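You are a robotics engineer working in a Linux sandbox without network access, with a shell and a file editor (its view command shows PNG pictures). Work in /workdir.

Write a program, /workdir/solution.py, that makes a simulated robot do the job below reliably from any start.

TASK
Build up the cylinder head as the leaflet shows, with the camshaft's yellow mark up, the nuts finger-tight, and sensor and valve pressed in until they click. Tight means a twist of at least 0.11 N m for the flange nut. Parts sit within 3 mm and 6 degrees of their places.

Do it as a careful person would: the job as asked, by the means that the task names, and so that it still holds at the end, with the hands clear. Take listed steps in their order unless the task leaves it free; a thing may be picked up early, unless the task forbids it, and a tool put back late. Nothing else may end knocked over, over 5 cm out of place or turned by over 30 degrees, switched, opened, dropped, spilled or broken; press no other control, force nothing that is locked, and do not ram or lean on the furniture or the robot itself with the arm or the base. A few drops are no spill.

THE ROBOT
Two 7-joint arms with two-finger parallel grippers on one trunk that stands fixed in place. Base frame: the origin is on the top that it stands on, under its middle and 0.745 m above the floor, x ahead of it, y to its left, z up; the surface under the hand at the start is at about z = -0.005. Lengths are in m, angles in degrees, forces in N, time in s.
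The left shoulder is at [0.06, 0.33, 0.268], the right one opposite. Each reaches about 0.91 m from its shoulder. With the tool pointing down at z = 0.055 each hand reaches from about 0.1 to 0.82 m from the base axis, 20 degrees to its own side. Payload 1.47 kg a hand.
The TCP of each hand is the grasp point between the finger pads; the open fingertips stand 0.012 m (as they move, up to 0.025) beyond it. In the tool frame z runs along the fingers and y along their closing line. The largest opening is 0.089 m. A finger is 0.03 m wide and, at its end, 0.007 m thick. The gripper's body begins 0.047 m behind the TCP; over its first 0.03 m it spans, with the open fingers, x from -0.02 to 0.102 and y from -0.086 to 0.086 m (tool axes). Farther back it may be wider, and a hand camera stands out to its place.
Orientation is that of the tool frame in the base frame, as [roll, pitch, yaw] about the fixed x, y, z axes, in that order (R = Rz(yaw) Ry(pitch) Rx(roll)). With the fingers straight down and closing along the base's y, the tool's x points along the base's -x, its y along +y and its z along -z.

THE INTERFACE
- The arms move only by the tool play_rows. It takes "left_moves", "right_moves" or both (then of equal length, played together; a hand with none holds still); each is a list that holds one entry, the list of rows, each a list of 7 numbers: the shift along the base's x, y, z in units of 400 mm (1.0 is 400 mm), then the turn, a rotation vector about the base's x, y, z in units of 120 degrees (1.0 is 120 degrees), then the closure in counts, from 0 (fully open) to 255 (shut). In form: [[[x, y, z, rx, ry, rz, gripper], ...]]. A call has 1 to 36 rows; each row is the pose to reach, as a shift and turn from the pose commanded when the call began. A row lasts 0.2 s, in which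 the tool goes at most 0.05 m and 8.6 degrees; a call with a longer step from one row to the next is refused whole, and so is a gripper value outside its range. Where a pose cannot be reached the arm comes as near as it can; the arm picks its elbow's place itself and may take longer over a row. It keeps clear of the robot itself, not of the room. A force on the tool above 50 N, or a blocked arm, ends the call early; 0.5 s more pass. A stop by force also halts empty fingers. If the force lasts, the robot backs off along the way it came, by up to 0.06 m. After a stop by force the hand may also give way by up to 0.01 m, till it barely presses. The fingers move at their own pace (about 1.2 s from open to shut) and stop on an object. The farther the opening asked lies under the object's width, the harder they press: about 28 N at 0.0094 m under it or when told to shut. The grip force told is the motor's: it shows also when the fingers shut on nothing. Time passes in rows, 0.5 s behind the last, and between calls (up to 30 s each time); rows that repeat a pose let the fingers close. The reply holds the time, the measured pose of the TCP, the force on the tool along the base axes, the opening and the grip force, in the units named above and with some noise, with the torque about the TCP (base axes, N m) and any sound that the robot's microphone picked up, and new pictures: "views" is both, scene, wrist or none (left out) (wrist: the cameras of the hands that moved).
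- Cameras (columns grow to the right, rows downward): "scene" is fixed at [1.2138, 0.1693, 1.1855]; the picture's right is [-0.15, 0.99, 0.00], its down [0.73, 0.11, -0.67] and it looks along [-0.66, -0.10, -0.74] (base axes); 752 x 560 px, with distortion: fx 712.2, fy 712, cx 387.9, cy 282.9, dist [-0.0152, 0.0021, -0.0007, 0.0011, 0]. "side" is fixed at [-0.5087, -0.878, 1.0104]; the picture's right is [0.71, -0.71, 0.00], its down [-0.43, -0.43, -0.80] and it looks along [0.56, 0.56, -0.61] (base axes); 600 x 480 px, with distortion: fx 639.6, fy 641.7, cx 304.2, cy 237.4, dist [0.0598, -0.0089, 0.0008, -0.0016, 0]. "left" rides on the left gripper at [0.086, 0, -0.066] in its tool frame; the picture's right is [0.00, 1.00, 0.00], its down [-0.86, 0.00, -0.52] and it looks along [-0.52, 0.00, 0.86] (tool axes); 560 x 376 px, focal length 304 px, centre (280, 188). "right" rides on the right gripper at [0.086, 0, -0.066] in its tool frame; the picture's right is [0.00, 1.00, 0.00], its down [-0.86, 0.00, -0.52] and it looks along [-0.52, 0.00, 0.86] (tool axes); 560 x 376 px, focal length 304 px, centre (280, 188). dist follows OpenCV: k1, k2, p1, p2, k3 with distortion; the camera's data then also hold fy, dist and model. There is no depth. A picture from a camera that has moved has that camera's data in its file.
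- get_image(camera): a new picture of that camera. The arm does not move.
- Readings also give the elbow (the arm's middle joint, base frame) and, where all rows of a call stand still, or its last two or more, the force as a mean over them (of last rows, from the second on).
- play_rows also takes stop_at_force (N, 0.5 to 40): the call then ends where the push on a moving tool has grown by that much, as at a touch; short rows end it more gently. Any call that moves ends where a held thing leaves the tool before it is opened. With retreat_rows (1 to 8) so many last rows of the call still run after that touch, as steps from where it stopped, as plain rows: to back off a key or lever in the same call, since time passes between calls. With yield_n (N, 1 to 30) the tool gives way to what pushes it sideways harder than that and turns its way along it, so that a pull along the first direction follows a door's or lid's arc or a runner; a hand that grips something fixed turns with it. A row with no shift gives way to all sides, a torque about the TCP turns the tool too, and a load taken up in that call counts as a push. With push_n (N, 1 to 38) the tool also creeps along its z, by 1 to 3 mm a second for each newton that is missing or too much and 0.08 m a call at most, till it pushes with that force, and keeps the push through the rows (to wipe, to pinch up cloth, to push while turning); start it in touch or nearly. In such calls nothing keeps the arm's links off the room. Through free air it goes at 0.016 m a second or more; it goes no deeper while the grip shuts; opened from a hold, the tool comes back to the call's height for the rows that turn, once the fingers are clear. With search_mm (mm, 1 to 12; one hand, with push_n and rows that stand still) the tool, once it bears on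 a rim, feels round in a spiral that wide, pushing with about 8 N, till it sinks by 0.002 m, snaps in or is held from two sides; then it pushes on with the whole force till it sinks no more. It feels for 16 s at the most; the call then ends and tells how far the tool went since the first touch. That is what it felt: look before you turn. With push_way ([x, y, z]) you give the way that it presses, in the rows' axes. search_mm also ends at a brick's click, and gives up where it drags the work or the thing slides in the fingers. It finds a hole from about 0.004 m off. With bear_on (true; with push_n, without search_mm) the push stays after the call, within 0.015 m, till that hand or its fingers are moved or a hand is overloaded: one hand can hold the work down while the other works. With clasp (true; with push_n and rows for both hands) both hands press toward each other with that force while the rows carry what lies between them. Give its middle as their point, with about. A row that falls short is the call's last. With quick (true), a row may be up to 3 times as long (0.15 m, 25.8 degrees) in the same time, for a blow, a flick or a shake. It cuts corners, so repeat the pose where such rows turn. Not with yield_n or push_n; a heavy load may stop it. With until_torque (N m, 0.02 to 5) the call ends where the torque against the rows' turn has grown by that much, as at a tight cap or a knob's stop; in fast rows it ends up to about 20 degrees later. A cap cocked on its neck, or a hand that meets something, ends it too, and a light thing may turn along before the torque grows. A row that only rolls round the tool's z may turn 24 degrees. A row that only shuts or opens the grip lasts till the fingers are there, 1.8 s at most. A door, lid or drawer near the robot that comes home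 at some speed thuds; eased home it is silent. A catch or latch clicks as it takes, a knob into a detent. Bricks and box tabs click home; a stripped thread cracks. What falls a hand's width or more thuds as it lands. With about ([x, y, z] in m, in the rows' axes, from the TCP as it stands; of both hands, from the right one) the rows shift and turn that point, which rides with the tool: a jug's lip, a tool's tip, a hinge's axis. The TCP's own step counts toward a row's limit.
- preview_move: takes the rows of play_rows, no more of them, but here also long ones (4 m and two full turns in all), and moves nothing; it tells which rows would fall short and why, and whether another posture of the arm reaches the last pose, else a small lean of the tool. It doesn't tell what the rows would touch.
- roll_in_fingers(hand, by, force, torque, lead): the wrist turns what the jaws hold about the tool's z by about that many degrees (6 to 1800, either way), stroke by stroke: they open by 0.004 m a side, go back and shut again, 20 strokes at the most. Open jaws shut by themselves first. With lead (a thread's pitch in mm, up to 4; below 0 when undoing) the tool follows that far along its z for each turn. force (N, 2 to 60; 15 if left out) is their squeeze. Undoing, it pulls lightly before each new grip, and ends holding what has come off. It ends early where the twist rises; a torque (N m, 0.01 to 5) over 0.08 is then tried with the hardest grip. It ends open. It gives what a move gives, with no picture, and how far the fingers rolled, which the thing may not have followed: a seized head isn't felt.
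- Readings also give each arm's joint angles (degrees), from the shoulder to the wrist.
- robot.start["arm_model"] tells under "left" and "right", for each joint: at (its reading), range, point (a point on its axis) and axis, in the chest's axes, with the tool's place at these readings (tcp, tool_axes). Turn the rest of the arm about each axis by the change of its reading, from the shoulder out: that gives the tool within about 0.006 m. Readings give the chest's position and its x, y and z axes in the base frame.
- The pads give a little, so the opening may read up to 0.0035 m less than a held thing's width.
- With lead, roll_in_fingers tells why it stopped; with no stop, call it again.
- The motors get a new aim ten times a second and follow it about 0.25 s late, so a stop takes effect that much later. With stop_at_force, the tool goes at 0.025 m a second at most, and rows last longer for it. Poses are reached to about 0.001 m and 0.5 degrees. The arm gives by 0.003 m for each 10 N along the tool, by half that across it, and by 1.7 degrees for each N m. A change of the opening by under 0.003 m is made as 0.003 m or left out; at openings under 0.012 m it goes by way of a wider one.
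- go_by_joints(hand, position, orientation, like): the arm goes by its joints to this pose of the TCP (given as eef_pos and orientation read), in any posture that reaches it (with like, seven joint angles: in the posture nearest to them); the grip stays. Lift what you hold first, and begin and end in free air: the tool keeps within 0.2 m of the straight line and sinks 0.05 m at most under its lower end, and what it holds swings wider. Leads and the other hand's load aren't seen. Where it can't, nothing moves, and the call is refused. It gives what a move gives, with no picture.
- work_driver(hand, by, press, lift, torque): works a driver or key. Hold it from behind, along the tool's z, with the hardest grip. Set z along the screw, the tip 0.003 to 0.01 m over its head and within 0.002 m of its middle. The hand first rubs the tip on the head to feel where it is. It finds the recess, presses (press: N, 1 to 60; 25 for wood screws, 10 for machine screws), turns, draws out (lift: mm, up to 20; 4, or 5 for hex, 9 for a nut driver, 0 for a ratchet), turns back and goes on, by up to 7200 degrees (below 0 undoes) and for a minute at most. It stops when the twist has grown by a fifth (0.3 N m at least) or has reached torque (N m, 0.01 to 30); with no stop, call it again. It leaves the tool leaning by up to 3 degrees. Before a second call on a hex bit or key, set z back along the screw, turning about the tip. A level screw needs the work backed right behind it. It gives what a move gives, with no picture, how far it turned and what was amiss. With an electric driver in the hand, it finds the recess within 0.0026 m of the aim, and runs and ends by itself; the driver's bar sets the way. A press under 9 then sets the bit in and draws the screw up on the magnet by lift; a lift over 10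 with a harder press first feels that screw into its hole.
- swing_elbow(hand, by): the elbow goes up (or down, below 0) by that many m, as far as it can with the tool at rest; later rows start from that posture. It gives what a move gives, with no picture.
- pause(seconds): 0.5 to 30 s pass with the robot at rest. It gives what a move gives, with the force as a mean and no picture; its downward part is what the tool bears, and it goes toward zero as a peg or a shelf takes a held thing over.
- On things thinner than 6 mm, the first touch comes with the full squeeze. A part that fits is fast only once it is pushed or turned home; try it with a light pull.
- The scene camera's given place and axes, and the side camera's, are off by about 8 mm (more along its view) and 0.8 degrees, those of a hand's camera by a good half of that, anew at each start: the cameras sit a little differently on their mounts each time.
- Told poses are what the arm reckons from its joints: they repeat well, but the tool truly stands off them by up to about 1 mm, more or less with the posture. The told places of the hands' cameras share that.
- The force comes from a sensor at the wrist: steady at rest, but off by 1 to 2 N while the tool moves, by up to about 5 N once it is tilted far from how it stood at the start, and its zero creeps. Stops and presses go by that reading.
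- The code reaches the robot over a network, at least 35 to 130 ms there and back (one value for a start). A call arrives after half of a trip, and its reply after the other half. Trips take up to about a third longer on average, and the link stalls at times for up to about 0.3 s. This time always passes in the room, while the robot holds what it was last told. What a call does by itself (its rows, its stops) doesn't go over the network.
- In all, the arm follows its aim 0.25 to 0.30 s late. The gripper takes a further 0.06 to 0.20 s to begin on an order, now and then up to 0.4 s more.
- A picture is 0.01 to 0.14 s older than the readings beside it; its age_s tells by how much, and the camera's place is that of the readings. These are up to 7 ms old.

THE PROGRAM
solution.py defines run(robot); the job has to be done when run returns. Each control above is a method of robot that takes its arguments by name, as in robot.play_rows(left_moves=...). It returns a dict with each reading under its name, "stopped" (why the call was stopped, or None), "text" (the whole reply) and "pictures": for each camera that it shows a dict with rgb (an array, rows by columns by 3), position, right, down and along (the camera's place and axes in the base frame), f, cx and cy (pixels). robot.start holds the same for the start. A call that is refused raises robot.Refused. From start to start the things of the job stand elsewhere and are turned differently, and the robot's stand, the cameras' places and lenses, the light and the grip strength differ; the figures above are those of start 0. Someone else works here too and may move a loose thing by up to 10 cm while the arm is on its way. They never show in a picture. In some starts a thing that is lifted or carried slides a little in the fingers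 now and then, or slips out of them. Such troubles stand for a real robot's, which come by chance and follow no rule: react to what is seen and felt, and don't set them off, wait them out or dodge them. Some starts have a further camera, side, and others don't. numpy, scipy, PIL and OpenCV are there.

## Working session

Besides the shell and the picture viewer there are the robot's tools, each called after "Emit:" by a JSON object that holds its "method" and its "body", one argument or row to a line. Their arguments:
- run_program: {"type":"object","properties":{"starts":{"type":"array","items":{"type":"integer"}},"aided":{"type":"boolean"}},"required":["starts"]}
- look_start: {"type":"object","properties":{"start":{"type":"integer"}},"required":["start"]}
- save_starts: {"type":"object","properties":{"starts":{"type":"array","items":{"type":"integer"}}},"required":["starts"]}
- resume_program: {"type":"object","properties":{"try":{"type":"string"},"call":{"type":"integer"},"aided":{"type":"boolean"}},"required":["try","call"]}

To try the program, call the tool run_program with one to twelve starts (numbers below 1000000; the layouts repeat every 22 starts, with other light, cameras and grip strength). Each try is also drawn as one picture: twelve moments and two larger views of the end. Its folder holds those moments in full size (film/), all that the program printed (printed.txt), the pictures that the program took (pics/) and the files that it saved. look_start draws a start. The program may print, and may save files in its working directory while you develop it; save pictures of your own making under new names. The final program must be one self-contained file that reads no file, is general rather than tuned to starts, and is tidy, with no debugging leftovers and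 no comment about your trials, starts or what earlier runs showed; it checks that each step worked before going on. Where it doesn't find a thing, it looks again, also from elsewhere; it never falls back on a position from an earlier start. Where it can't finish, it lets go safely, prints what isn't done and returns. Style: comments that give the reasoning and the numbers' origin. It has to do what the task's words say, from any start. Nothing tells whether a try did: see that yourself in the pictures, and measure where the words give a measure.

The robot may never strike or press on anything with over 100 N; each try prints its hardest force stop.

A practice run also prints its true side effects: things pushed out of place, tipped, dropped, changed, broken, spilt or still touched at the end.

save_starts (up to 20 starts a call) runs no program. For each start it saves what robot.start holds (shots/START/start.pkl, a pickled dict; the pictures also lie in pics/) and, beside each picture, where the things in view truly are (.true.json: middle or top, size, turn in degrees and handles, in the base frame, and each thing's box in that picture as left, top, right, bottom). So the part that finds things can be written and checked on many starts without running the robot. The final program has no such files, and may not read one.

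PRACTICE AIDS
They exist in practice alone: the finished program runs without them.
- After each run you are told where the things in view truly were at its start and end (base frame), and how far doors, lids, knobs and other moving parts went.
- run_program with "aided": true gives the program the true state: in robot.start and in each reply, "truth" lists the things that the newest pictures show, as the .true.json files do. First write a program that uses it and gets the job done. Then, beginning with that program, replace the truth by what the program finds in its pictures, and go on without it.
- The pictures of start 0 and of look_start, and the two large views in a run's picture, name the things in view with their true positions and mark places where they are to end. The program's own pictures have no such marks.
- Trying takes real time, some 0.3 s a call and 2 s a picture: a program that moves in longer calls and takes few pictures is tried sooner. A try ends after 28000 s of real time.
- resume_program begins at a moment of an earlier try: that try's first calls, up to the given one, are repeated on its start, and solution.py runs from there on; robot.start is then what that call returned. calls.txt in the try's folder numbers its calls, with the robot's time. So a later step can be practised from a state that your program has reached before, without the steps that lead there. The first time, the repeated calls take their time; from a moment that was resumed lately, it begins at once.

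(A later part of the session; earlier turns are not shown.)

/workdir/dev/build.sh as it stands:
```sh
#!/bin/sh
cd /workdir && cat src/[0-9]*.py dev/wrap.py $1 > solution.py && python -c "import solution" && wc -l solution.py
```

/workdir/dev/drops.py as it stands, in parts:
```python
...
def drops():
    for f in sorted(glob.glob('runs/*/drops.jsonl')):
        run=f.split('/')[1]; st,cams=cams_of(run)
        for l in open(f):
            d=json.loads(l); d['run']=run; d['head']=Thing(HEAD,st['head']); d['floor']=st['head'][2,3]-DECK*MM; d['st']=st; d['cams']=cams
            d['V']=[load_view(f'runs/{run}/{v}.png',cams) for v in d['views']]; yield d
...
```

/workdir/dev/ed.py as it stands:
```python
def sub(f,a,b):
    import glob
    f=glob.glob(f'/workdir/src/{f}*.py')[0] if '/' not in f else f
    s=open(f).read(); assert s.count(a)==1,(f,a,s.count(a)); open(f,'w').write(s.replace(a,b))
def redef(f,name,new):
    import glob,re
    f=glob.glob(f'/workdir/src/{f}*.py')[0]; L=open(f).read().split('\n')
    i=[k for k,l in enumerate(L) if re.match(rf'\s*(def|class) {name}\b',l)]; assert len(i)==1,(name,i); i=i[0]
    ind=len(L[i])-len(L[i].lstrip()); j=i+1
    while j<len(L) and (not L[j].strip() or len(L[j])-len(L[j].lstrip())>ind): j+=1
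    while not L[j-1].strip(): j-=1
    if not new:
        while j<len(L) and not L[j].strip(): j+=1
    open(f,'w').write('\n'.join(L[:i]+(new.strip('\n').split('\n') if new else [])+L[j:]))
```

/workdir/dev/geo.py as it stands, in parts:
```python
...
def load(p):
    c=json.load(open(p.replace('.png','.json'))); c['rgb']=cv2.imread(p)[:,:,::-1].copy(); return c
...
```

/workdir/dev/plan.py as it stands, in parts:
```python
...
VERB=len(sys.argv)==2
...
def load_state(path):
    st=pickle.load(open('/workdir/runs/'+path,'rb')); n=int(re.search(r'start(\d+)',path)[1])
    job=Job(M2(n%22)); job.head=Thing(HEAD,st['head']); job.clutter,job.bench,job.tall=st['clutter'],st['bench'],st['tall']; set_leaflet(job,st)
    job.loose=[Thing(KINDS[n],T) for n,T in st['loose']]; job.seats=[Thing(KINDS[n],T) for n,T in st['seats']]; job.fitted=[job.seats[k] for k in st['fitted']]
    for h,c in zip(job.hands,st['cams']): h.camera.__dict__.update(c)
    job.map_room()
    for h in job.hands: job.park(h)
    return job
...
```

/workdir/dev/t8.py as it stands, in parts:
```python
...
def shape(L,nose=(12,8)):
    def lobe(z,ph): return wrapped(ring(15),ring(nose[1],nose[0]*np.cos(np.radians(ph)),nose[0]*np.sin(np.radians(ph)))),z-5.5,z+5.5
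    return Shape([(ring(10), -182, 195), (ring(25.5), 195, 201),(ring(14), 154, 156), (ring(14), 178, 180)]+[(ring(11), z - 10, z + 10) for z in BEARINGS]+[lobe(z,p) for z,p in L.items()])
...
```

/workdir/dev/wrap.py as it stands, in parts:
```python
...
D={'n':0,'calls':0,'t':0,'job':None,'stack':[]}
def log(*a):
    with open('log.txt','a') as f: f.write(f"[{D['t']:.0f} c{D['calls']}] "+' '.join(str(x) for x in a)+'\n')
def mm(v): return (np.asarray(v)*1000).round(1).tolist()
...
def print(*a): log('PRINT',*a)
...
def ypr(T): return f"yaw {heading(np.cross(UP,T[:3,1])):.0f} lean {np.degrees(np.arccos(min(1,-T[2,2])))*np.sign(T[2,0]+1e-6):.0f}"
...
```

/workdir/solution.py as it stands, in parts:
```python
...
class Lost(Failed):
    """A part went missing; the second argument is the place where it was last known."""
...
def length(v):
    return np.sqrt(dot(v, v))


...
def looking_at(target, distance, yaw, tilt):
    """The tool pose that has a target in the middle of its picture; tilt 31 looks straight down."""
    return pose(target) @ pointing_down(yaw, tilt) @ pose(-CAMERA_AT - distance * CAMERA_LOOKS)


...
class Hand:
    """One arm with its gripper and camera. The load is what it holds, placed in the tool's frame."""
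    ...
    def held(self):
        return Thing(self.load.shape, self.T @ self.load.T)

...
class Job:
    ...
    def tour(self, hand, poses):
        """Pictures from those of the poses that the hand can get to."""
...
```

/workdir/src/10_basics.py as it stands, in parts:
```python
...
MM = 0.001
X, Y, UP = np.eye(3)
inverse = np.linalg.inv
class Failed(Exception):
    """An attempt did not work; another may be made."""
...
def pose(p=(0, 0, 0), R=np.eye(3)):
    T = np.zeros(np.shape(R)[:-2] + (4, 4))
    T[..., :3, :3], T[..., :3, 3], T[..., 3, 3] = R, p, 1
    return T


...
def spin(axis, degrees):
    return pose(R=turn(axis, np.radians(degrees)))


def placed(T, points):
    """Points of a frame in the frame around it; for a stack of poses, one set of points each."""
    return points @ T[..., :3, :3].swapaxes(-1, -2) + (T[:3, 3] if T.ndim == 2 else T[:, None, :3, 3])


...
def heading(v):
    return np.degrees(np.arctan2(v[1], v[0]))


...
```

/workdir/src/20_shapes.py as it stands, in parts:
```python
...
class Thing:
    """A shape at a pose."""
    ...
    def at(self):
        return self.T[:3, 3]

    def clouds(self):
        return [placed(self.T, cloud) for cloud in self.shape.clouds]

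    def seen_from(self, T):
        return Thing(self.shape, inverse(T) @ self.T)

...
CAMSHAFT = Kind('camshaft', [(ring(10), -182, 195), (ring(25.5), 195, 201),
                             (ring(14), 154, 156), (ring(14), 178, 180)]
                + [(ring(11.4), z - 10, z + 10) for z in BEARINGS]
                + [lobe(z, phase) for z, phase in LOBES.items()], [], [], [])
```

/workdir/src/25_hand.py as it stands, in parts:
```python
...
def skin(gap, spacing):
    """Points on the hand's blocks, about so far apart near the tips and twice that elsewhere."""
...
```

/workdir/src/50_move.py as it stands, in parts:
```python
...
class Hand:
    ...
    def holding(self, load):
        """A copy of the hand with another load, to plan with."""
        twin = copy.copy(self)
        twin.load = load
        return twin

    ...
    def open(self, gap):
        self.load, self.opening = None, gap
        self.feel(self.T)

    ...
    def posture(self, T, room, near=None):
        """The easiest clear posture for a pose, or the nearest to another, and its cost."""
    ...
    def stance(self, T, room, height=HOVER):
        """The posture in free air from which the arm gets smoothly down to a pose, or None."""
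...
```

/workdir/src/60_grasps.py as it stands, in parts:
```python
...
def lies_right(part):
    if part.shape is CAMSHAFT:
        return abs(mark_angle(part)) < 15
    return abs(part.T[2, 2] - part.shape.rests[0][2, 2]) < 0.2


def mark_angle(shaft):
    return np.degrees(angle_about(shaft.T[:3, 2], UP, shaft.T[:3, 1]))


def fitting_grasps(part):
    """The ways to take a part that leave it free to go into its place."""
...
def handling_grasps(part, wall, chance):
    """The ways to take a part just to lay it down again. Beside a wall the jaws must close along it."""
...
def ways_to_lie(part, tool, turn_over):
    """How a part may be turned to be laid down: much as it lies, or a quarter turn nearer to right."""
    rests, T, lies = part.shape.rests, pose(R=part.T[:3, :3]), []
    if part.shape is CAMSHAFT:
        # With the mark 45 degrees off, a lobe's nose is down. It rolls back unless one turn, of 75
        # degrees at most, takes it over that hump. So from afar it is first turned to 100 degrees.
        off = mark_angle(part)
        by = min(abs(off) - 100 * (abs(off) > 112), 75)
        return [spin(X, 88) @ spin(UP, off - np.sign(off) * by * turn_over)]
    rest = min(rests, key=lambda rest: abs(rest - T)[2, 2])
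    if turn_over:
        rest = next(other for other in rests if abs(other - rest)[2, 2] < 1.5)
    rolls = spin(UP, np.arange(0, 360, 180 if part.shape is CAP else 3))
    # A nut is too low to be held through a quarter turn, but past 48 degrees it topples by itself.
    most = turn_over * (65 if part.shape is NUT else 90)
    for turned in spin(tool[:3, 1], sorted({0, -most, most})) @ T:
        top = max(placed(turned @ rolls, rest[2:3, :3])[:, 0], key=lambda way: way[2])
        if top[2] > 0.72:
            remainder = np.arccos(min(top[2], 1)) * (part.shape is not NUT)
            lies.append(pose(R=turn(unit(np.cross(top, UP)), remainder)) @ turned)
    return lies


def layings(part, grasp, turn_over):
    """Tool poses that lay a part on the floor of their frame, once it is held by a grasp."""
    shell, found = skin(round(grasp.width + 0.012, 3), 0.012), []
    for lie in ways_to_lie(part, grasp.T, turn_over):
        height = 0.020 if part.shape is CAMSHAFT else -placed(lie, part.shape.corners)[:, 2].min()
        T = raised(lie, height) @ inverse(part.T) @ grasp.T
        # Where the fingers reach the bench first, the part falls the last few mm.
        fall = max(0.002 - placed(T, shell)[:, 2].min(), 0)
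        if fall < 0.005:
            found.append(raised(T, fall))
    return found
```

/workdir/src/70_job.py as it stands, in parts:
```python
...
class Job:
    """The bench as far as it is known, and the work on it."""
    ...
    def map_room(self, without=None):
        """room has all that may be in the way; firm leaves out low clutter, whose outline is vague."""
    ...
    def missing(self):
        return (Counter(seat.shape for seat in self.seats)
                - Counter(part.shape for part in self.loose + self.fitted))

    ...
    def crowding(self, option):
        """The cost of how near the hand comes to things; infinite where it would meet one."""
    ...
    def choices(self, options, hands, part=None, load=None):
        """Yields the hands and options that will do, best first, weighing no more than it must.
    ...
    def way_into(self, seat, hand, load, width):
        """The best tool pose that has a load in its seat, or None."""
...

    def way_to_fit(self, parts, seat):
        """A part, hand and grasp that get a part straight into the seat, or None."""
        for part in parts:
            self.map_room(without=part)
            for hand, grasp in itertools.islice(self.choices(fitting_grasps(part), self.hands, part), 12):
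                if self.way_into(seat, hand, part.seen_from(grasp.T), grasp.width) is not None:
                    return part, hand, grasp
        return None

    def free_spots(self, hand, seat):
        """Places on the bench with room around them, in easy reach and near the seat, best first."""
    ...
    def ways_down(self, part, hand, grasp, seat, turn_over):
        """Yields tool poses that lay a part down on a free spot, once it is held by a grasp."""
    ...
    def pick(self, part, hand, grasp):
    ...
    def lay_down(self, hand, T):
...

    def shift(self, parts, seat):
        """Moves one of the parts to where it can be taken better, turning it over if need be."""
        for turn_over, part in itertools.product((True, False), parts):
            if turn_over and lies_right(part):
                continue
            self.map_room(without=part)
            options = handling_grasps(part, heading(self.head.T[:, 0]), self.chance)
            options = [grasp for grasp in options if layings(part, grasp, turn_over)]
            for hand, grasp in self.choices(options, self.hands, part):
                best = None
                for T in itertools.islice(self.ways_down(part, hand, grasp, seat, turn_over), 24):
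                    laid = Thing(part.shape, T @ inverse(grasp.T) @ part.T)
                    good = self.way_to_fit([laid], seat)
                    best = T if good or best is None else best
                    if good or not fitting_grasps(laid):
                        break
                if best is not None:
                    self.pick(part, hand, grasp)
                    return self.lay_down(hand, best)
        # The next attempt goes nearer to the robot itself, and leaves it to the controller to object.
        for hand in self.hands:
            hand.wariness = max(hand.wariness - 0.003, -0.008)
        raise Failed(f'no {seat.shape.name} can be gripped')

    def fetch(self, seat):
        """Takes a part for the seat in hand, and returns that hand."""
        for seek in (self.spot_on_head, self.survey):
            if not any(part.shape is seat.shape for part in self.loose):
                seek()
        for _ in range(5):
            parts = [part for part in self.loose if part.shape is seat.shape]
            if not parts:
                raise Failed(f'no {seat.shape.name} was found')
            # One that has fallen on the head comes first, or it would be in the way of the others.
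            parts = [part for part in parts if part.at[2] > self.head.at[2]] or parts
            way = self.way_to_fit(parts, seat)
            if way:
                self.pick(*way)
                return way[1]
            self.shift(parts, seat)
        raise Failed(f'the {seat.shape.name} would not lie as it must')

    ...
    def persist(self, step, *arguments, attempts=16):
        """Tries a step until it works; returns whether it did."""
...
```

```bash
cd /workdir && cat > /tmp/t41.py <<'EOF'
exec(open('dev/drops.py').read())
fit=lambda *a,**k:(1,100); recognise=lambda *a,**k:1; VERB=True
def nosurvey(): raise Failed('survey')
if ARGS[0]=='cam':
  for mark in map(float,ARGS[1:]):
    job=load_state('041_start125/state08.pkl'); job.portraits=lambda:[]; job.inspect=lambda p:True; job.survey=nosurvey
    job.loose=[p for p in job.loose if p.shape is not CAMSHAFT]
    job.loose.append(Thing(CAMSHAFT,pose([.1918,-.0626,job.floor+.0198])@spin(UP,-79+90)@spin(X,88)@spin(UP,mark)))
    print('MARK',mark_angle(job.loose[-1]),job.floor,len(job.fitted)); t=time.process_time()
    _l=Job.lay_down
    def l(s,h,T):
        _l(s,h,T); print('   now mark',round(mark_angle(s.loose[0])),s.loose[0].at.round(3))
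    Job.lay_down=l
    print(job.persist(job.install,job.seats[8],attempts=3),'cpu',time.process_time()-t,flush=True); Job.lay_down=_l
else:
    job=load_state(ARGS[0]); job.portraits=lambda:[]; job.inspect=lambda p:True; job.survey=nosurvey
    print(job.persist(job.install,job.seats[len(job.fitted)],attempts=4))
EOF
export OMP_NUM_THREADS=1; (timeout 280 python /tmp/t41.py cam 179 -135 > /tmp/a.txt 2>&1 &) ; timeout 280 python /tmp/t41.py 041_start127/state07.pkl; timeout 200 python /tmp/t41.py cam 90 -30; cat /tmp/a.txt
```

```text
  pick exhaust tappet [0.15  0.351 0.011] left yaw 14 lean 43 open+ 12 crowd 0
  LAY exhaust tappet [0.506 0.335 0.029] yaw 104 lean 43
  pick exhaust tappet [0.51  0.32  0.011] left yaw -135 lean 0 open+ 12 crowd 0
  into yaw -91 lean 0 crowd 45 [ 34. -21.   1. 154.   1.  47. -56.] cpu 84
True
MARK 89.99999999999999 -0.004450336087747489 8
  pick camshaft [ 0.192 -0.063  0.015] left yaw 101 lean 30 open+ 12 crowd 579
  LAY camshaft [0.319 0.27  0.032] yaw 57 lean 45
   now mark 15 [0.31  0.28  0.019]
  pick camshaft [0.31  0.28  0.019] left yaw -120 lean 10 open+ 12 crowd 0
  LAY camshaft [0.507 0.084 0.03 ] yaw 90 lean 10
   now mark 15 [0.51  0.08  0.019]
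  pick camshaft [0.51  0.08  0.019] left yaw -90 lean 15 open+ 12 crowd 0
  into yaw -90 lean -2 crowd 2 [109.   6. -61. 128.   9.  47. -47.] cpu 53
True cpu 52.625700695
MARK -29.999999999999996 -0.004450336087747489 8
  pick camshaft [ 0.192 -0.063  0.015] left yaw -79 lean 10 open+ 12 crowd 569
  LAY camshaft [0.28  0.239 0.032] yaw 61 lean -40
   now mark 0 [0.27  0.24  0.016]
  pick camshaft [0.27  0.24  0.016] left yaw 60 lean 0 open+ 12 crowd 0
  into yaw 91 lean 2 crowd 2 [ 45.   3.   4. 129.   1.  47. 139.] cpu 62
True cpu 8.310075638
```

```bash
cd /workdir && sleep 45; cat /tmp/a.txt; ps aux | grep t41 | head
```

```text
MARK 179.0 -0.004450336087747489 8
  pick camshaft [ 0.192 -0.063  0.015] left yaw 101 lean 30 open+ 12 crowd 579
  LAY camshaft [0.319 0.27  0.032] yaw 57 lean 45
   now mark 104 [0.31  0.28  0.016]
  pick camshaft [0.31  0.28  0.016] left yaw -120 lean 10 open+ 12 crowd 0
  LAY camshaft [0.513 0.116 0.03 ] yaw -90 lean 10
   now mark 104 [0.51  0.12  0.016]
  pick camshaft [0.51  0.12  0.016] left yaw 90 lean 0 open+ 12 crowd 0
  LAY camshaft [0.51  0.124 0.031] yaw -90 lean 0
   now mark 104 [0.51  0.12  0.016]
  pick camshaft [0.51  0.12  0.016] left yaw -90 lean 0 open+ 12 crowd 0
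  LAY camshaft [0.51  0.124 0.031] yaw -90 lean 0
   now mark 104 [0.51  0.12  0.016]
  pick camshaft [0.51  0.12  0.016] left yaw -90 lean 0 open+ 12 crowd 0
  LAY camshaft [0.51  0.124 0.031] yaw -90 lean 0
   now mark 104 [0.51  0.12  0.016]
Setback: the camshaft would not lie as it must.
  pick camshaft [0.51  0.12  0.016] left yaw 90 lean 10 open+ 12 crowd 0
  LAY camshaft [0.507 0.116 0.03 ] yaw -90 lean 10
   now mark 104 [0.51  0.12  0.016]
  pick camshaft [0.51  0.12  0.016] left yaw 90 lean 0 open+ 12 crowd 0
  LAY camshaft [0.51  0.116 0.031] yaw 90 lean 0
   now mark 104 [0.51  0.12  0.016]
  pick camshaft [0.51  0.12  0.016] left yaw -90 lean 0 open+ 12 crowd 0
  LAY camshaft [0.51  0.116 0.031] yaw -90 lean 0
   now mark 104 [0.51  0.12  0.016]
  pick camshaft [0.51  0.12  0.016] left yaw 90 lean 0 open+ 12 crowd 0
  LAY camshaft [0.51  0.124 0.031] yaw -90 lean 0
   now mark 104 [0.51  0.12  0.016]
  pick camshaft [0.51  0.12  0.016] left yaw 90 lean 0 open+ 12 crowd 0
  LAY camshaft [0.51  0.116 0.031] yaw -90 lean 0
   now mark 104 [0.51  0.12  0.016]
Setback: the camshaft would not lie as it must.
  pick camshaft [0.51  0.12  0.016] left yaw -90 lean 0 open+ 12 crowd 0
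  LAY camshaft [0.51  0.116 0.031] yaw -90 lean 0
   now mark 104 [0.51  0.12  0.016]
  pick camshaft [0.51  0.12  0.016] left yaw -90 lean 0 open+ 12 crowd 0
  LAY camshaft [0.51  0.124 0.031] yaw 90 lean 0
   now mark 104 [0.51  0.12  0.016]
  pick camshaft [0.51  0.12  0.016] left yaw 90 lean -8 open+ 12 crowd 0
  LAY camshaft [0.51  0.122 0.033] yaw 90 lean -8
   now mark 104 [0.51  0.12  0.016]
  pick camshaft [0.51  0.12  0.016] left yaw -90 lean 0 open+ 12 crowd 0
  LAY camshaft [0.51  0.124 0.031] yaw -90 lean 0
   now mark 104 [0.51  0.12  0.016]
  pick camshaft [0.51  0.12  0.016] left yaw -90 lean 10 open+ 12 crowd 1
  LAY camshaft [0.507 0.124 0.03 ] yaw -90 lean 10
   now mark 104 [0.51  0.12  0.016]
Setback: the camshaft would not lie as it must.
False cpu 147.78133587800002
agent    14015  0.0  0.0   7696  3220 ?        S    11:44   0:00 timeout 280 python /tmp/t41.py cam 179 -135
agent    14041  0.0  0.0   4320  2644 ?        S    11:47   0:00 grep t41
```

```bash
cd /workdir && pkill -f t41.py; cat > /tmp/t42.py <<'EOF'
exec(open('dev/drops.py').read())
job=load_state('041_start125/state08.pkl')
job.loose=[p for p in job.loose if p.shape is not CAMSHAFT]
for mark in (104,-104,135,90,60):
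    part=Thing(CAMSHAFT,pose([.51,.12,job.floor+.0200])@spin(UP,0)@spin(X,88)@spin(UP,mark))
    job.map_room(without=part)
    print('mark',mark_angle(part), 'missing',{k.name:v for k,v in job.missing().items()})
    job.loose.append(part); job.map_room(without=part)
    for g in handling_grasps(part,0,job.chance):
        L=layings(part,g,True)
        if L and g.opening>.033:
            shell=skin(round(g.opening,3),.004)
            print('  ',ypr(g.T),'cost',g.cost,'crowd',round(min(job.crowding(g),1e6)),'low',round((placed(g.T,shell)[:,2].min()-job.floor)*1e3,1),'->',ypr(L[0]),'shaft z',round((L[0]@inverse(g.T)@part.T)[2,3]*1e3,1),[ (round(min(h.holding(part.seen_from(g.T)).posture(g.T,job.room)[1],1e4)), h.holding(part.seen_from(g.T)).stance(g.T,job.room) is not None) for h in job.hands])
    job.loose.pop()
EOF
export OMP_NUM_THREADS=1; timeout 200 python /tmp/t42.py
```

```text
mark 104.0 missing {'camshaft': 1}
   yaw -90 lean 30 cost 30 crowd 1000000 low 1.9 -> yaw -93 lean -45 shaft z 24.4 [(10000, False), (10000, False)]
   yaw -90 lean 40 cost 40 crowd 1000000 low 1.0 -> yaw -93 lean -35 shaft z 20.0 [(10000, False), (10000, False)]
   yaw -90 lean -31 cost 54 crowd 1000000 low 1.9 -> yaw -93 lean -46 shaft z 24.4 [(10000, False), (10000, False)]
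   yaw -90 lean -41 cost 64 crowd 1000000 low 1.0 -> yaw -93 lean -36 shaft z 20.0 [(10000, False), (10000, False)]
   yaw -90 lean 31 cost 54 crowd 1000000 low 1.9 -> yaw -93 lean 45 shaft z 23.7 [(10000, False), (10000, False)]
   yaw -90 lean 41 cost 64 crowd 1000000 low 1.0 -> yaw -93 lean 35 shaft z 20.0 [(10000, False), (10000, False)]
   yaw 90 lean 40 cost 40 crowd 1000000 low 1.0 -> yaw 87 lean 35 shaft z 20.0 [(10000, False), (10000, False)]
   yaw 90 lean 30 cost 30 crowd 1000000 low 1.9 -> yaw 87 lean 45 shaft z 24.4 [(10000, False), (10000, False)]
   yaw 90 lean -41 cost 64 crowd 1000000 low 1.0 -> yaw 87 lean -35 shaft z 20.0 [(10000, False), (10000, False)]
   yaw 90 lean -31 cost 54 crowd 1000000 low 1.9 -> yaw 87 lean -45 shaft z 23.7 [(10000, False), (10000, False)]
   yaw 90 lean 41 cost 64 crowd 1000000 low 1.0 -> yaw 87 lean 36 shaft z 20.0 [(10000, False), (10000, False)]
   yaw 90 lean 31 cost 54 crowd 1000000 low 1.9 -> yaw 87 lean 46 shaft z 24.4 [(10000, False), (10000, False)]
mark -104.0 missing {'camshaft': 1}
   yaw -90 lean 40 cost 40 crowd 1000000 low 1.0 -> yaw -87 lean -35 shaft z 20.0 [(10000, False), (10000, False)]
   yaw -90 lean 30 cost 30 crowd 1000000 low 1.9 -> yaw -87 lean -45 shaft z 24.4 [(10000, False), (10000, False)]
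   yaw -90 lean -41 cost 64 crowd 1000000 low 1.0 -> yaw -87 lean -36 shaft z 20.0 [(10000, False), (10000, False)]
   yaw -90 lean -31 cost 54 crowd 1000000 low 1.9 -> yaw -87 lean -46 shaft z 24.4 [(10000, False), (10000, False)]
   yaw -90 lean 41 cost 64 crowd 1000000 low 1.0 -> yaw -87 lean 35 shaft z 20.0 [(10000, False), (10000, False)]
   yaw -90 lean 31 cost 54 crowd 1000000 low 1.9 -> yaw -87 lean 45 shaft z 23.7 [(10000, False), (10000, False)]
   yaw 90 lean 30 cost 30 crowd 1000000 low 1.9 -> yaw 93 lean 45 shaft z 24.4 [(10000, False), (10000, False)]
   yaw 90 lean 40 cost 40 crowd 1000000 low 1.0 -> yaw 93 lean 35 shaft z 20.0 [(10000, False), (10000, False)]
   yaw 90 lean -31 cost 54 crowd 1000000 low 1.9 -> yaw 93 lean -45 shaft z 23.7 [(10000, False), (10000, False)]
   yaw 90 lean -41 cost 64 crowd 1000000 low 1.0 -> yaw 93 lean -35 shaft z 20.0 [(10000, False), (10000, False)]
   yaw 90 lean 31 cost 54 crowd 1000000 low 1.9 -> yaw 93 lean 46 shaft z 24.4 [(10000, False), (10000, False)]
   yaw 90 lean 41 cost 64 crowd 1000000 low 1.0 -> yaw 93 lean 36 shaft z 20.0 [(10000, False), (10000, False)]
mark 135.0 missing {'camshaft': 1}
   yaw -90 lean 0 cost 0 crowd 0 low 10.7 -> yaw -91 lean -35 shaft z 23.7 [(1, True), (1, True)]
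   yaw -90 lean 10 cost 10 crowd 3 low 6.6 -> yaw -91 lean -25 shaft z 20.8 [(5, True), (5, True)]
   yaw -90 lean 20 cost 20 crowd 1000000 low 2.9 -> yaw -91 lean -15 shaft z 20.0 [(65, True), (57, True)]
   yaw -90 lean 30 cost 30 crowd 1000000 low 1.9 -> yaw -91 lean -5 shaft z 20.0 [(10000, False), (10000, False)]
   yaw -90 lean 40 cost 40 crowd 1000000 low 1.0 -> yaw -91 lean -5 shaft z 20.0 [(10000, False), (10000, False)]
   yaw -90 lean -8 cost 24 crowd 0 low 10.7 -> yaw -91 lean -36 shaft z 23.7 [(5, True), (3, True)]
   yaw -90 lean -13 cost 34 crowd 3 low 6.6 -> yaw -91 lean -26 shaft z 20.8 [(19, True), (7, True)]
   yaw -90 lean -21 cost 44 crowd 1000000 low 2.9 -> yaw -91 lean -17 shaft z 20.0 [(89, True), (63, True)]
   yaw -90 lean -31 cost 54 crowd 1000000 low 1.9 -> yaw -91 lean -10 shaft z 20.0 [(10000, False), (10000, False)]
   yaw -90 lean -41 cost 64 crowd 1000000 low 1.0 -> yaw -91 lean -10 shaft z 20.0 [(10000, False), (10000, False)]
   yaw -90 lean 8 cost 24 crowd 0 low 10.7 -> yaw -91 lean 36 shaft z 23.5 [(5, True), (4, True)]
   yaw -90 lean 13 cost 34 crowd 7 low 6.6 -> yaw -91 lean 26 shaft z 20.6 [(9, True), (2, True)]
   yaw -90 lean 21 cost 44 crowd 1000000 low 2.9 -> yaw -91 lean 17 shaft z 20.0 [(36, True), (51, True)]
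   yaw -90 lean 31 cost 54 crowd 1000000 low 1.9 -> yaw -91 lean 9 shaft z 20.0 [(10000, False), (10000, False)]
   yaw -90 lean 41 cost 64 crowd 1000000 low 1.0 -> yaw -91 lean 9 shaft z 20.0 [(10000, False), (10000, False)]
   yaw 90 lean 40 cost 40 crowd 1000000 low 1.0 -> yaw 89 lean 5 shaft z 20.0 [(10000, False), (10000, False)]
   yaw 90 lean 30 cost 30 crowd 1000000 low 1.9 -> yaw 89 lean 5 shaft z 20.0 [(10000, False), (10000, False)]
   yaw 90 lean 20 cost 20 crowd 1000000 low 2.9 -> yaw 89 lean 15 shaft z 20.0 [(83, True), (32, True)]
   yaw 90 lean 10 cost 10 crowd 3 low 6.6 -> yaw 89 lean 25 shaft z 20.8 [(5, True), (5, True)]
   yaw 90 lean 0 cost 0 crowd 0 low 10.7 -> yaw 89 lean 35 shaft z 23.7 [(1, True), (1, True)]
   yaw 90 lean -41 cost 64 crowd 1000000 low 1.0 -> yaw 89 lean -9 shaft z 20.0 [(10000, False), (10000, False)]
   yaw 90 lean -31 cost 54 crowd 1000000 low 1.9 -> yaw 89 lean -9 shaft z 20.0 [(10000, False), (10000, False)]
   yaw 90 lean -21 cost 44 crowd 1000000 low 2.9 -> yaw 89 lean -17 shaft z 20.0 [(78, True), (36, True)]
   yaw 90 lean -13 cost 34 crowd 7 low 6.6 -> yaw 89 lean -26 shaft z 20.6 [(9, True), (2, True)]
   yaw 90 lean -8 cost 24 crowd 0 low 10.7 -> yaw 89 lean -36 shaft z 23.5 [(5, True), (4, True)]
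   yaw 90 lean 41 cost 64 crowd 1000000 low 1.0 -> yaw 89 lean 10 shaft z 20.0 [(10000, False), (10000, False)]
   yaw 90 lean 31 cost 54 crowd 1000000 low 1.9 -> yaw 89 lean 10 shaft z 20.0 [(10000, False), (10000, False)]
   yaw 90 lean 21 cost 44 crowd 1000000 low 2.9 -> yaw 89 lean 17 shaft z 20.0 [(89, True), (25, True)]
   yaw 90 lean 13 cost 34 crowd 3 low 6.6 -> yaw 89 lean 26 shaft z 20.8 [(19, True), (7, True)]
   yaw 90 lean 8 cost 24 crowd 0 low 10.7 -> yaw 89 lean 36 shaft z 23.7 [(5, True), (3, True)]
mark 89.99999999999999 missing {'camshaft': 1}
   yaw -90 lean 30 cost 30 crowd 1000000 low 1.9 -> yaw -93 lean -45 shaft z 24.4 [(10000, False), (10000, False)]
   yaw -90 lean 40 cost 40 crowd 1000000 low 1.0 -> yaw -93 lean -35 shaft z 20.0 [(10000, False), (10000, False)]
   yaw -90 lean -31 cost 54 crowd 1000000 low 1.9 -> yaw -93 lean -46 shaft z 24.4 [(10000, False), (10000, False)]
   yaw -90 lean -41 cost 64 crowd 1000000 low 1.0 -> yaw -93 lean -36 shaft z 20.0 [(10000, False), (10000, False)]
   yaw -90 lean 31 cost 54 crowd 1000000 low 1.9 -> yaw -93 lean 45 shaft z 23.7 [(10000, False), (10000, False)]
   yaw -90 lean 41 cost 64 crowd 1000000 low 1.0 -> yaw -93 lean 35 shaft z 20.0 [(10000, False), (10000, False)]
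   yaw 90 lean 40 cost 40 crowd 1000000 low 1.0 -> yaw 87 lean 35 shaft z 20.0 [(10000, False), (10000, False)]
   yaw 90 lean 30 cost 30 crowd 1000000 low 1.9 -> yaw 87 lean 45 shaft z 24.4 [(10000, False), (10000, False)]
   yaw 90 lean -41 cost 64 crowd 1000000 low 1.0 -> yaw 87 lean -35 shaft z 20.0 [(10000, False), (10000, False)]
   yaw 90 lean -31 cost 54 crowd 1000000 low 1.9 -> yaw 87 lean -45 shaft z 23.7 [(10000, False), (10000, False)]
   yaw 90 lean 41 cost 64 crowd 1000000 low 1.0 -> yaw 87 lean 36 shaft z 20.0 [(10000, False), (10000, False)]
   yaw 90 lean 31 cost 54 crowd 1000000 low 1.9 -> yaw 87 lean 46 shaft z 24.4 [(10000, False), (10000, False)]
mark 59.999999999999986 missing {'camshaft': 1}
   yaw -90 lean 30 cost 30 crowd 1000000 low 1.9 -> yaw -92 lean -30 shaft z 20.3 [(10000, False), (10000, False)]
   yaw -90 lean 40 cost 40 crowd 1000000 low 1.0 -> yaw -92 lean -20 shaft z 20.0 [(10000, False), (10000, False)]
   yaw -90 lean -31 cost 54 crowd 1000000 low 1.9 -> yaw -92 lean -31 shaft z 20.3 [(10000, False), (10000, False)]
   yaw -90 lean -41 cost 64 crowd 1000000 low 1.0 -> yaw -92 lean -22 shaft z 20.0 [(10000, False), (10000, False)]
   yaw -90 lean 21 cost 44 crowd 1000000 low 2.9 -> yaw -93 lean 40 shaft z 24.5 [(36, True), (51, True)]
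   yaw -90 lean 31 cost 54 crowd 1000000 low 1.9 -> yaw -92 lean 31 shaft z 20.0 [(10000, False), (10000, False)]
   yaw -90 lean 41 cost 64 crowd 1000000 low 1.0 -> yaw -92 lean 21 shaft z 20.0 [(10000, False), (10000, False)]
   yaw 90 lean 40 cost 40 crowd 1000000 low 1.0 -> yaw 88 lean 20 shaft z 20.0 [(10000, False), (10000, False)]
   yaw 90 lean 30 cost 30 crowd 1000000 low 1.9 -> yaw 88 lean 30 shaft z 20.3 [(10000, False), (10000, False)]
   yaw 90 lean -41 cost 64 crowd 1000000 low 1.0 -> yaw 88 lean -21 shaft z 20.0 [(10000, False), (10000, False)]
   yaw 90 lean -31 cost 54 crowd 1000000 low 1.9 -> yaw 88 lean -31 shaft z 20.0 [(10000, False), (10000, False)]
   yaw 90 lean -21 cost 44 crowd 1000000 low 2.9 -> yaw 87 lean -40 shaft z 24.5 [(78, True), (36, True)]
   yaw 90 lean 41 cost 64 crowd 1000000 low 1.0 -> yaw 88 lean 22 shaft z 20.0 [(10000, False), (10000, False)]
   yaw 90 lean 31 cost 54 crowd 1000000 low 1.9 -> yaw 88 lean 31 shaft z 20.3 [(10000, False), (10000, False)]
```

```bash
cd /workdir && grep -n -i -B1 -A8 "^CAMSHAFT\|def lobe" src/20_shapes.py | head -60; cat > /tmp/t43.py <<'EOF'
exec(open('dev/lib.py').read())
P=np.concatenate([c for c in Thing(CAMSHAFT,pose()).clouds()])
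out=[]
for a in range(-180,181,10):
    best=[]
    for pitch in np.arange(0,5,.02):
        T=spin(X,90-pitch)@spin(UP,a); Q=placed(T,P); h=-Q[:,2].min()
        best.append((h+.019*np.sin(np.radians(pitch)),pitch))
    out.append('%d:%.1f'%(round(mark_angle(Thing(CAMSHAFT,T))),min(best)[0]*1e3))
print(' '.join(out))
EOF
timeout 100 python /tmp/t43.py; grep -n "^\[9[0-9][0-9]" runs/041_start125/log.txt | sed -n 1,70p | cut -c1-150
```

```text
168-
169:def lobe(z, phase):
170-    nose = 14 * np.cos(np.radians(phase)), 14 * np.sin(np.radians(phase))
171-    return wrapped(ring(15), ring(6, *nose)), z - 5.5, z + 5.5
172-
173-
174-INLET, EXHAUST = TAPPETS = tappet('inlet tappet', 15), tappet('exhaust tappet', 13)
175-CAP = Kind('bearing cap', [(wrapped(ring(9, -24), ring(9, 24)), -13, 13)], cap_marks(),
176-           [(0, 13), (90, 9), (180, 13)], [(Y, 18), (UP, 26), (X, 66)])
177-NUT = Kind('flange nut', [(ring(8.5), -6, -4), (ring(7.5, corners=6), -4, 6)],
--
184-LOBES = {-137: 225, -101: 315, -65: 45, -30: 315, 30: 225, 65: 135, 101: 45, 137: 135}
185:CAMSHAFT = Kind('camshaft', [(ring(10), -182, 195), (ring(25.5), 195, 201),
186-                             (ring(14), 154, 156), (ring(14), 178, 180)]
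187-                + [(ring(11.4), z - 10, z + 10) for z in BEARINGS]
188-                + [lobe(z, phase) for z, phase in LOBES.items()], [], [], [])
189-
190-
-180:20.0 -170:20.1 -160:20.9 -150:21.5 -140:21.8 -130:21.8 -120:21.5 -110:20.9 -100:20.1 -90:20.0 -80:20.8 -70:21.5 -60:22.0 -50:22.2 -40:22.2 -30:22.0 -20:21.5 -10:20.8 0:20.5 10:21.3 20:21.9 30:22.4 40:22.6 50:22.6 60:22.4 70:21.9 80:21.3 90:20.5 100:20.0 110:20.0 120:20.0 130:20.0 140:20.0 150:20.0 160:20.0 170:20.0 180:20.0
126:[916 c528]    play_rows {'stop_at_force': 5} z 35.0 F [0.4, -0.2, -5.3] stopped in row 4 (right hand): the force on the tool changed by as muc
127:[920 c531] pick camshaft [508.2, 80.0, 13.5] left yaw -90 lean 0 w 22.8 open 34.8
128:[941 c541]    recognise camshaft v104 tilt 88 true share 0.69 moved [2.1, -0.3, 0.5] 4.3 deg mark 135.2
129:[952 c549]    fit camshaft ['v105'] share 0.74 px 1517 moved [0.2, 0.3, -0.1] 0.2 deg
130:[952 c549]    gap 0.0224
131:[952 c549] lay_down [316.3, 271.6, 32.1] yaw -122 lean 40
132:[960 c554]    OTHER POSTURE [15.0, 2.0, 4.0, 134.0, -7.0, 84.0, -99.0] [31.0, 2.0, -12.0, 133.0, -7.0, 84.0, -99.0]
133:[970 c560] pick camshaft [310.0, 280.0, 20.5] left yaw -120 lean 8 w 22.8 open 34.8
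134:[975 c565]    recognise camshaft v106 tilt 88 true share 0.61 moved [-7.6, 4.2, -5.4] 31.4 deg mark 130.8
135:[975 c565] PRINT Setback: the camshaft lies otherwise than it seemed.
136:[975 c565] install camshaft [358.4, -65.8, 135.5]
137:[975 c565] pick camshaft [302.4, 284.2, 15.1] left yaw -121 lean 0 w 22.8 open 34.8
138:[981 c570]    recognise camshaft v107 tilt 88 true share 0.65 moved [-0.0, 0.6, -0.1] 3.8 deg mark 127.0
139:[992 c578]    fit camshaft ['v108'] share 0.65 px 1518 moved [0.5, 0.5, -1.0] 0.2 deg
140:[992 c578]    gap 0.0224
141:[992 c578] lay_down [316.3, 271.6, 32.1] yaw -122 lean 40
```

```bash
cd /workdir && cat > /tmp/e7.py <<'EOF'
exec(open('dev/ed.py').read())
sub('60',"""        # With the mark 45 degrees off, a lobe's nose is down. It rolls back unless one turn, of 75
        # degrees at most, takes it over that hump. So from afar it is first turned to 100 degrees.
        off = mark_angle(part)
        by = min(abs(off) - 100 * (abs(off) > 112), 75)
        return [spin(X, 88) @ spin(UP, off - np.sign(off) * by * turn_over)]
""","""        # The hand can lean enough to turn it by 70 degrees. Forward, that takes it over each lobe's
        # nose, 45 degrees from where it rests. The other way it would roll back.
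        off = mark_angle(part)
        return [spin(X, 88) @ spin(UP, off + (70 if abs(off) > 70 else -off) * turn_over)]
""")
sub('60',"""        # Where the fingers reach the bench first, the part falls the last few mm.
        fall = max(0.002 - placed(T, shell)[:, 2].min(), 0)
        if fall < 0.005:""","""        # Where the fingers reach the bench first, the part falls the rest. The camshaft would roll.
        fall = max(0.002 - placed(T, shell)[:, 2].min(), 0)
        if fall < (MM if part.shape is CAMSHAFT else 0.005):""")
redef('70','way_to_fit','''
    def way_to_fit(self, part, seat):
        """A hand and grasp that get a part straight into the seat, or None."""
        for hand, grasp in itertools.islice(self.choices(fitting_grasps(part), self.hands, part), 12):
            if self.way_into(seat, hand, part.seen_from(grasp.T), grasp.width) is not None:
                return hand, grasp
        return None

    def ways_up(self, part, turn_over):
        """Yields the hands and grasps that take a part so that it can be laid down again."""
        options = handling_grasps(part, heading(self.head.T[:, 0]), self.chance)
        options = [grasp for grasp in options if layings(part, grasp, turn_over)]
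        return self.choices(options, self.hands, part)

    def leads_on(self, part, seat):
        """Whether there is room for the next step with a part. To turn a small one takes little."""
        if part.shape is CAMSHAFT and abs(mark_angle(part)) > 45:
            return any(self.ways_up(part, True))
        return not fitting_grasps(part) or self.way_to_fit(part, seat)
''')
redef('70','shift','''
    def shift(self, parts, seat):
        """Moves one of the parts to where it can be taken better, turning it over if need be."""
        for turn_over, part in itertools.product((True, False), parts):
            if turn_over and lies_right(part):
                continue
            self.map_room(without=part)
            for hand, grasp in self.ways_up(part, turn_over):
                best = None
                for T in itertools.islice(self.ways_down(part, hand, grasp, seat, turn_over), 24):
                    good = self.leads_on(Thing(part.shape, T @ inverse(grasp.T) @ part.T), seat)
                    best = T if good or best is None else best
                    if good:
                        break
                if best is not None:
                    self.pick(part, hand, grasp)
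                    return self.lay_down(hand, best)
        # The next attempt goes nearer to the robot itself, and leaves it to the controller to object.
        for hand in self.hands:
            hand.wariness = max(hand.wariness - 0.003, -0.008)
        raise Failed(f'no {seat.shape.name} can be gripped')
''')
sub('70',"""            way = self.way_to_fit(parts, seat)
            if way:
                self.pick(*way)
                return way[1]
            self.shift(parts, seat)
""","""            for part in parts:
                self.map_room(without=part)
                way = self.way_to_fit(part, seat)
                if way:
                    self.pick(part, *way)
                    return way[0]
            self.shift(parts, seat)
""")
EOF
python /tmp/e7.py && python - <<'EOF'
s=open('/tmp/t41.py').read()
s=s.replace("_l(s,h,T); print(","_l(s,h,T); p=s.loose[0]; m=mark_angle(p); g=0 if abs(m)<45 else -92 if -135<m<0 else -170 if -170<m<0 else 100 if 0<m<100 else m; p.T=p.T@spin(UP,g-m); print(round(m),")
open('/tmp/t41.py','w').write(s)
EOF
export OMP_NUM_THREADS=1; (timeout 200 python -u /tmp/t41.py cam 179 -92 > /tmp/a.txt 2>&1 &) ; timeout 200 python -u /tmp/t41.py cam 105 0; sleep 5; cat /tmp/a.txt
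```

```text
MARK 105.00000000000001 -0.004450336087747489 8
  pick camshaft [ 0.192 -0.063  0.015] left yaw -79 lean 10 open+ 12 crowd 569
  LAY camshaft [0.513 0.244 0.03 ] yaw 90 lean 10
105    now mark 105 [0.51  0.24  0.016]
  pick camshaft [0.51  0.24  0.016] right yaw 90 lean 40 open+ 7 crowd 79
  LAY camshaft [0.281 0.238 0.033] yaw 63 lean -30
175    now mark 175 [0.27  0.24  0.015]
  pick camshaft [0.27  0.24  0.015] right yaw 60 lean 0 open+ 12 crowd 0
  LAY camshaft [0.308 0.277 0.031] yaw -120 lean 0
175    now mark 175 [0.31  0.28  0.015]
  pick camshaft [0.31  0.28  0.015] left yaw -120 lean 40 open+ 7 crowd 8
  LAY camshaft [0.321 0.278 0.033] yaw 63 lean -30
-115    now mark -92 [0.31  0.28  0.017]
  pick camshaft [0.31  0.28  0.017] left yaw 60 lean 10 open+ 12 crowd 0
  LAY camshaft [0.513 0.244 0.03 ] yaw 90 lean 10
-92    now mark -92 [0.51  0.24  0.016]
Setback: the camshaft would not lie as it must.
  pick camshaft [0.51  0.24  0.016] right yaw 90 lean 40 open+ 7 crowd 79
  LAY camshaft [0.321 0.278 0.033] yaw 63 lean -30
-22    now mark 0 [0.31  0.28  0.018]
  pick camshaft [0.31  0.28  0.018] left yaw 60 lean 0 open+ 12 crowd 0
  into yaw 91 lean 2 crowd 2 [ 45.   3.   4. 129.   1.  47. 139.] cpu 54
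True cpu 53.327191436
MARK 0.0 -0.004450336087747489 8
  pick camshaft [ 0.192 -0.063  0.015] left yaw -79 lean 0 open+ 12 crowd 467
  into yaw 91 lean 2 crowd 2 [ 45.   3.   4. 129.   1.  47. 139.] cpu 56
True cpu 1.8925288590000022
MARK 179.0 -0.004450336087747489 8
  pick camshaft [ 0.192 -0.063  0.015] left yaw -79 lean 10 open+ 12 crowd 569
  LAY camshaft [0.513 0.244 0.03 ] yaw 90 lean 10
179    now mark 179 [0.51  0.24  0.016]
  pick camshaft [0.51  0.24  0.016] right yaw 90 lean 40 open+ 7 crowd 79
  LAY camshaft [0.321 0.278 0.033] yaw 63 lean -30
-111    now mark -92 [0.31  0.28  0.017]
  pick camshaft [0.31  0.28  0.017] left yaw 60 lean 10 open+ 12 crowd 0
  LAY camshaft [0.513 0.244 0.03 ] yaw 90 lean 10
-92    now mark -92 [0.51  0.24  0.016]
  pick camshaft [0.51  0.24  0.016] right yaw 90 lean 40 open+ 7 crowd 79
  LAY camshaft [0.321 0.278 0.033] yaw 63 lean -30
-22    now mark 0 [0.31  0.28  0.018]
  pick camshaft [0.31  0.28  0.018] left yaw 60 lean 0 open+ 12 crowd 0
  into yaw 91 lean 2 crowd 2 [ 45.   3.   4. 129.   1.  47. 139.] cpu 21
True cpu 20.239258314
MARK -92.0 -0.004450336087747489 8
  pick camshaft [ 0.192 -0.063  0.015] left yaw -79 lean 10 open+ 12 crowd 569
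  LAY camshaft [0.513 0.244 0.03 ] yaw 90 lean 10
-92    now mark -92 [0.51  0.24  0.016]
  pick camshaft [0.51  0.24  0.016] right yaw 90 lean 40 open+ 7 crowd 79
  LAY camshaft [0.321 0.278 0.033] yaw 63 lean -30
-22    now mark 0 [0.31  0.28  0.018]
  pick camshaft [0.31  0.28  0.018] left yaw 60 lean 0 open+ 12 crowd 0
  into yaw 91 lean 2 crowd 2 [ 45.   3.   4. 129.   1.  47. 139.] cpu 34
True cpu 12.306015527
```

```bash
cd /workdir && cat > dev/x42.py <<'EOF'

def _run(robot):
    job=D['job']=Job(robot); job.persist(job.begin,attempts=3)
    rng=np.random.default_rng(int(abs(job.head.at[0])*1e7)); S={'when':'way'}
    def drop(hand):
        log('INJECT',S['when'],hand.load.shape.name,mm(hand.held.at)); S['when']=None; at=hand.held.at; hand.open(hand.gap+.02); raise Lost('injected drop',at)
    _go,_cl=Hand.go_by_joints,Job.check_load
    def go(hand,goal):
        if hand.load and hand.load.shape is CAMSHAFT and S['when']=='way' and rng.uniform()<.75:
            _go(hand,hand.joints+(goal-hand.joints)*rng.uniform(.15,.7)); drop(hand)
        return _go(hand,goal)
    def cl(job,hand):
        _cl(job,hand)
        if S['when'] and 'bring' in D['stack'] and hand.load.shape is CAMSHAFT: drop(hand)
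    Hand.go_by_joints,Job.check_load=go,cl
    for part in list(job.loose):
        if min(length((part.at-h.arm.shoulder)[:2]) for h in job.hands)<.11:
            seat=next(s for s in job.seats if s.shape is part.shape)
            def near():
                P=[p for p in job.loose if p.shape is part.shape and length(p.at-part.at)<.02]
                if P: job.shift(P,seat)
            log('PRINT column part',job.persist(near,attempts=6))
    log('PRINT camshaft',job.persist(job.install,job.seats[8],attempts=8))
    job.persist(job.put_back,attempts=2)
    if D['t']<1000:
        for seat in job.seats[-2:]: log('PRINT plug',job.persist(job.install,seat,attempts=4))
    job.tour(job.at_work or job.hands[0],[job.head.T@looking_at((0,0,.03),.33,0,10)])
    job.persist(job.finish)
EOF
sed -n 1,200p dev/wrap.py | grep -n "6600\|def run\|_run" ; sh dev/build.sh dev/x42.py; sed -i 's/6600/1700/' solution.py; grep -n 1700 solution.py; python - <<'EOF'
print([(n,n%22) for n in range(132,160)])
EOF
```

```text
93:_run=run
102:            if time.process_time()-cpu>400 or time.time()-t0>6600:
105:def run(robot):
107:    try: _run(Spy(robot))
2248 solution.py
2213:            if time.process_time()-cpu>400 or time.time()-t0>1700:
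[(132, 0), (133, 1), (134, 2), (135, 3), (136, 4), (137, 5), (138, 6), (139, 7), (140, 8), (141, 9), (142, 10), (143, 11), (144, 12), (145, 13), (146, 14), (147, 15), (148, 16), (149, 17), (150, 18), (151, 19), (152, 20), (153, 21), (154, 0), (155, 1), (156, 2), (157, 3), (158, 4), (159, 5)]
```

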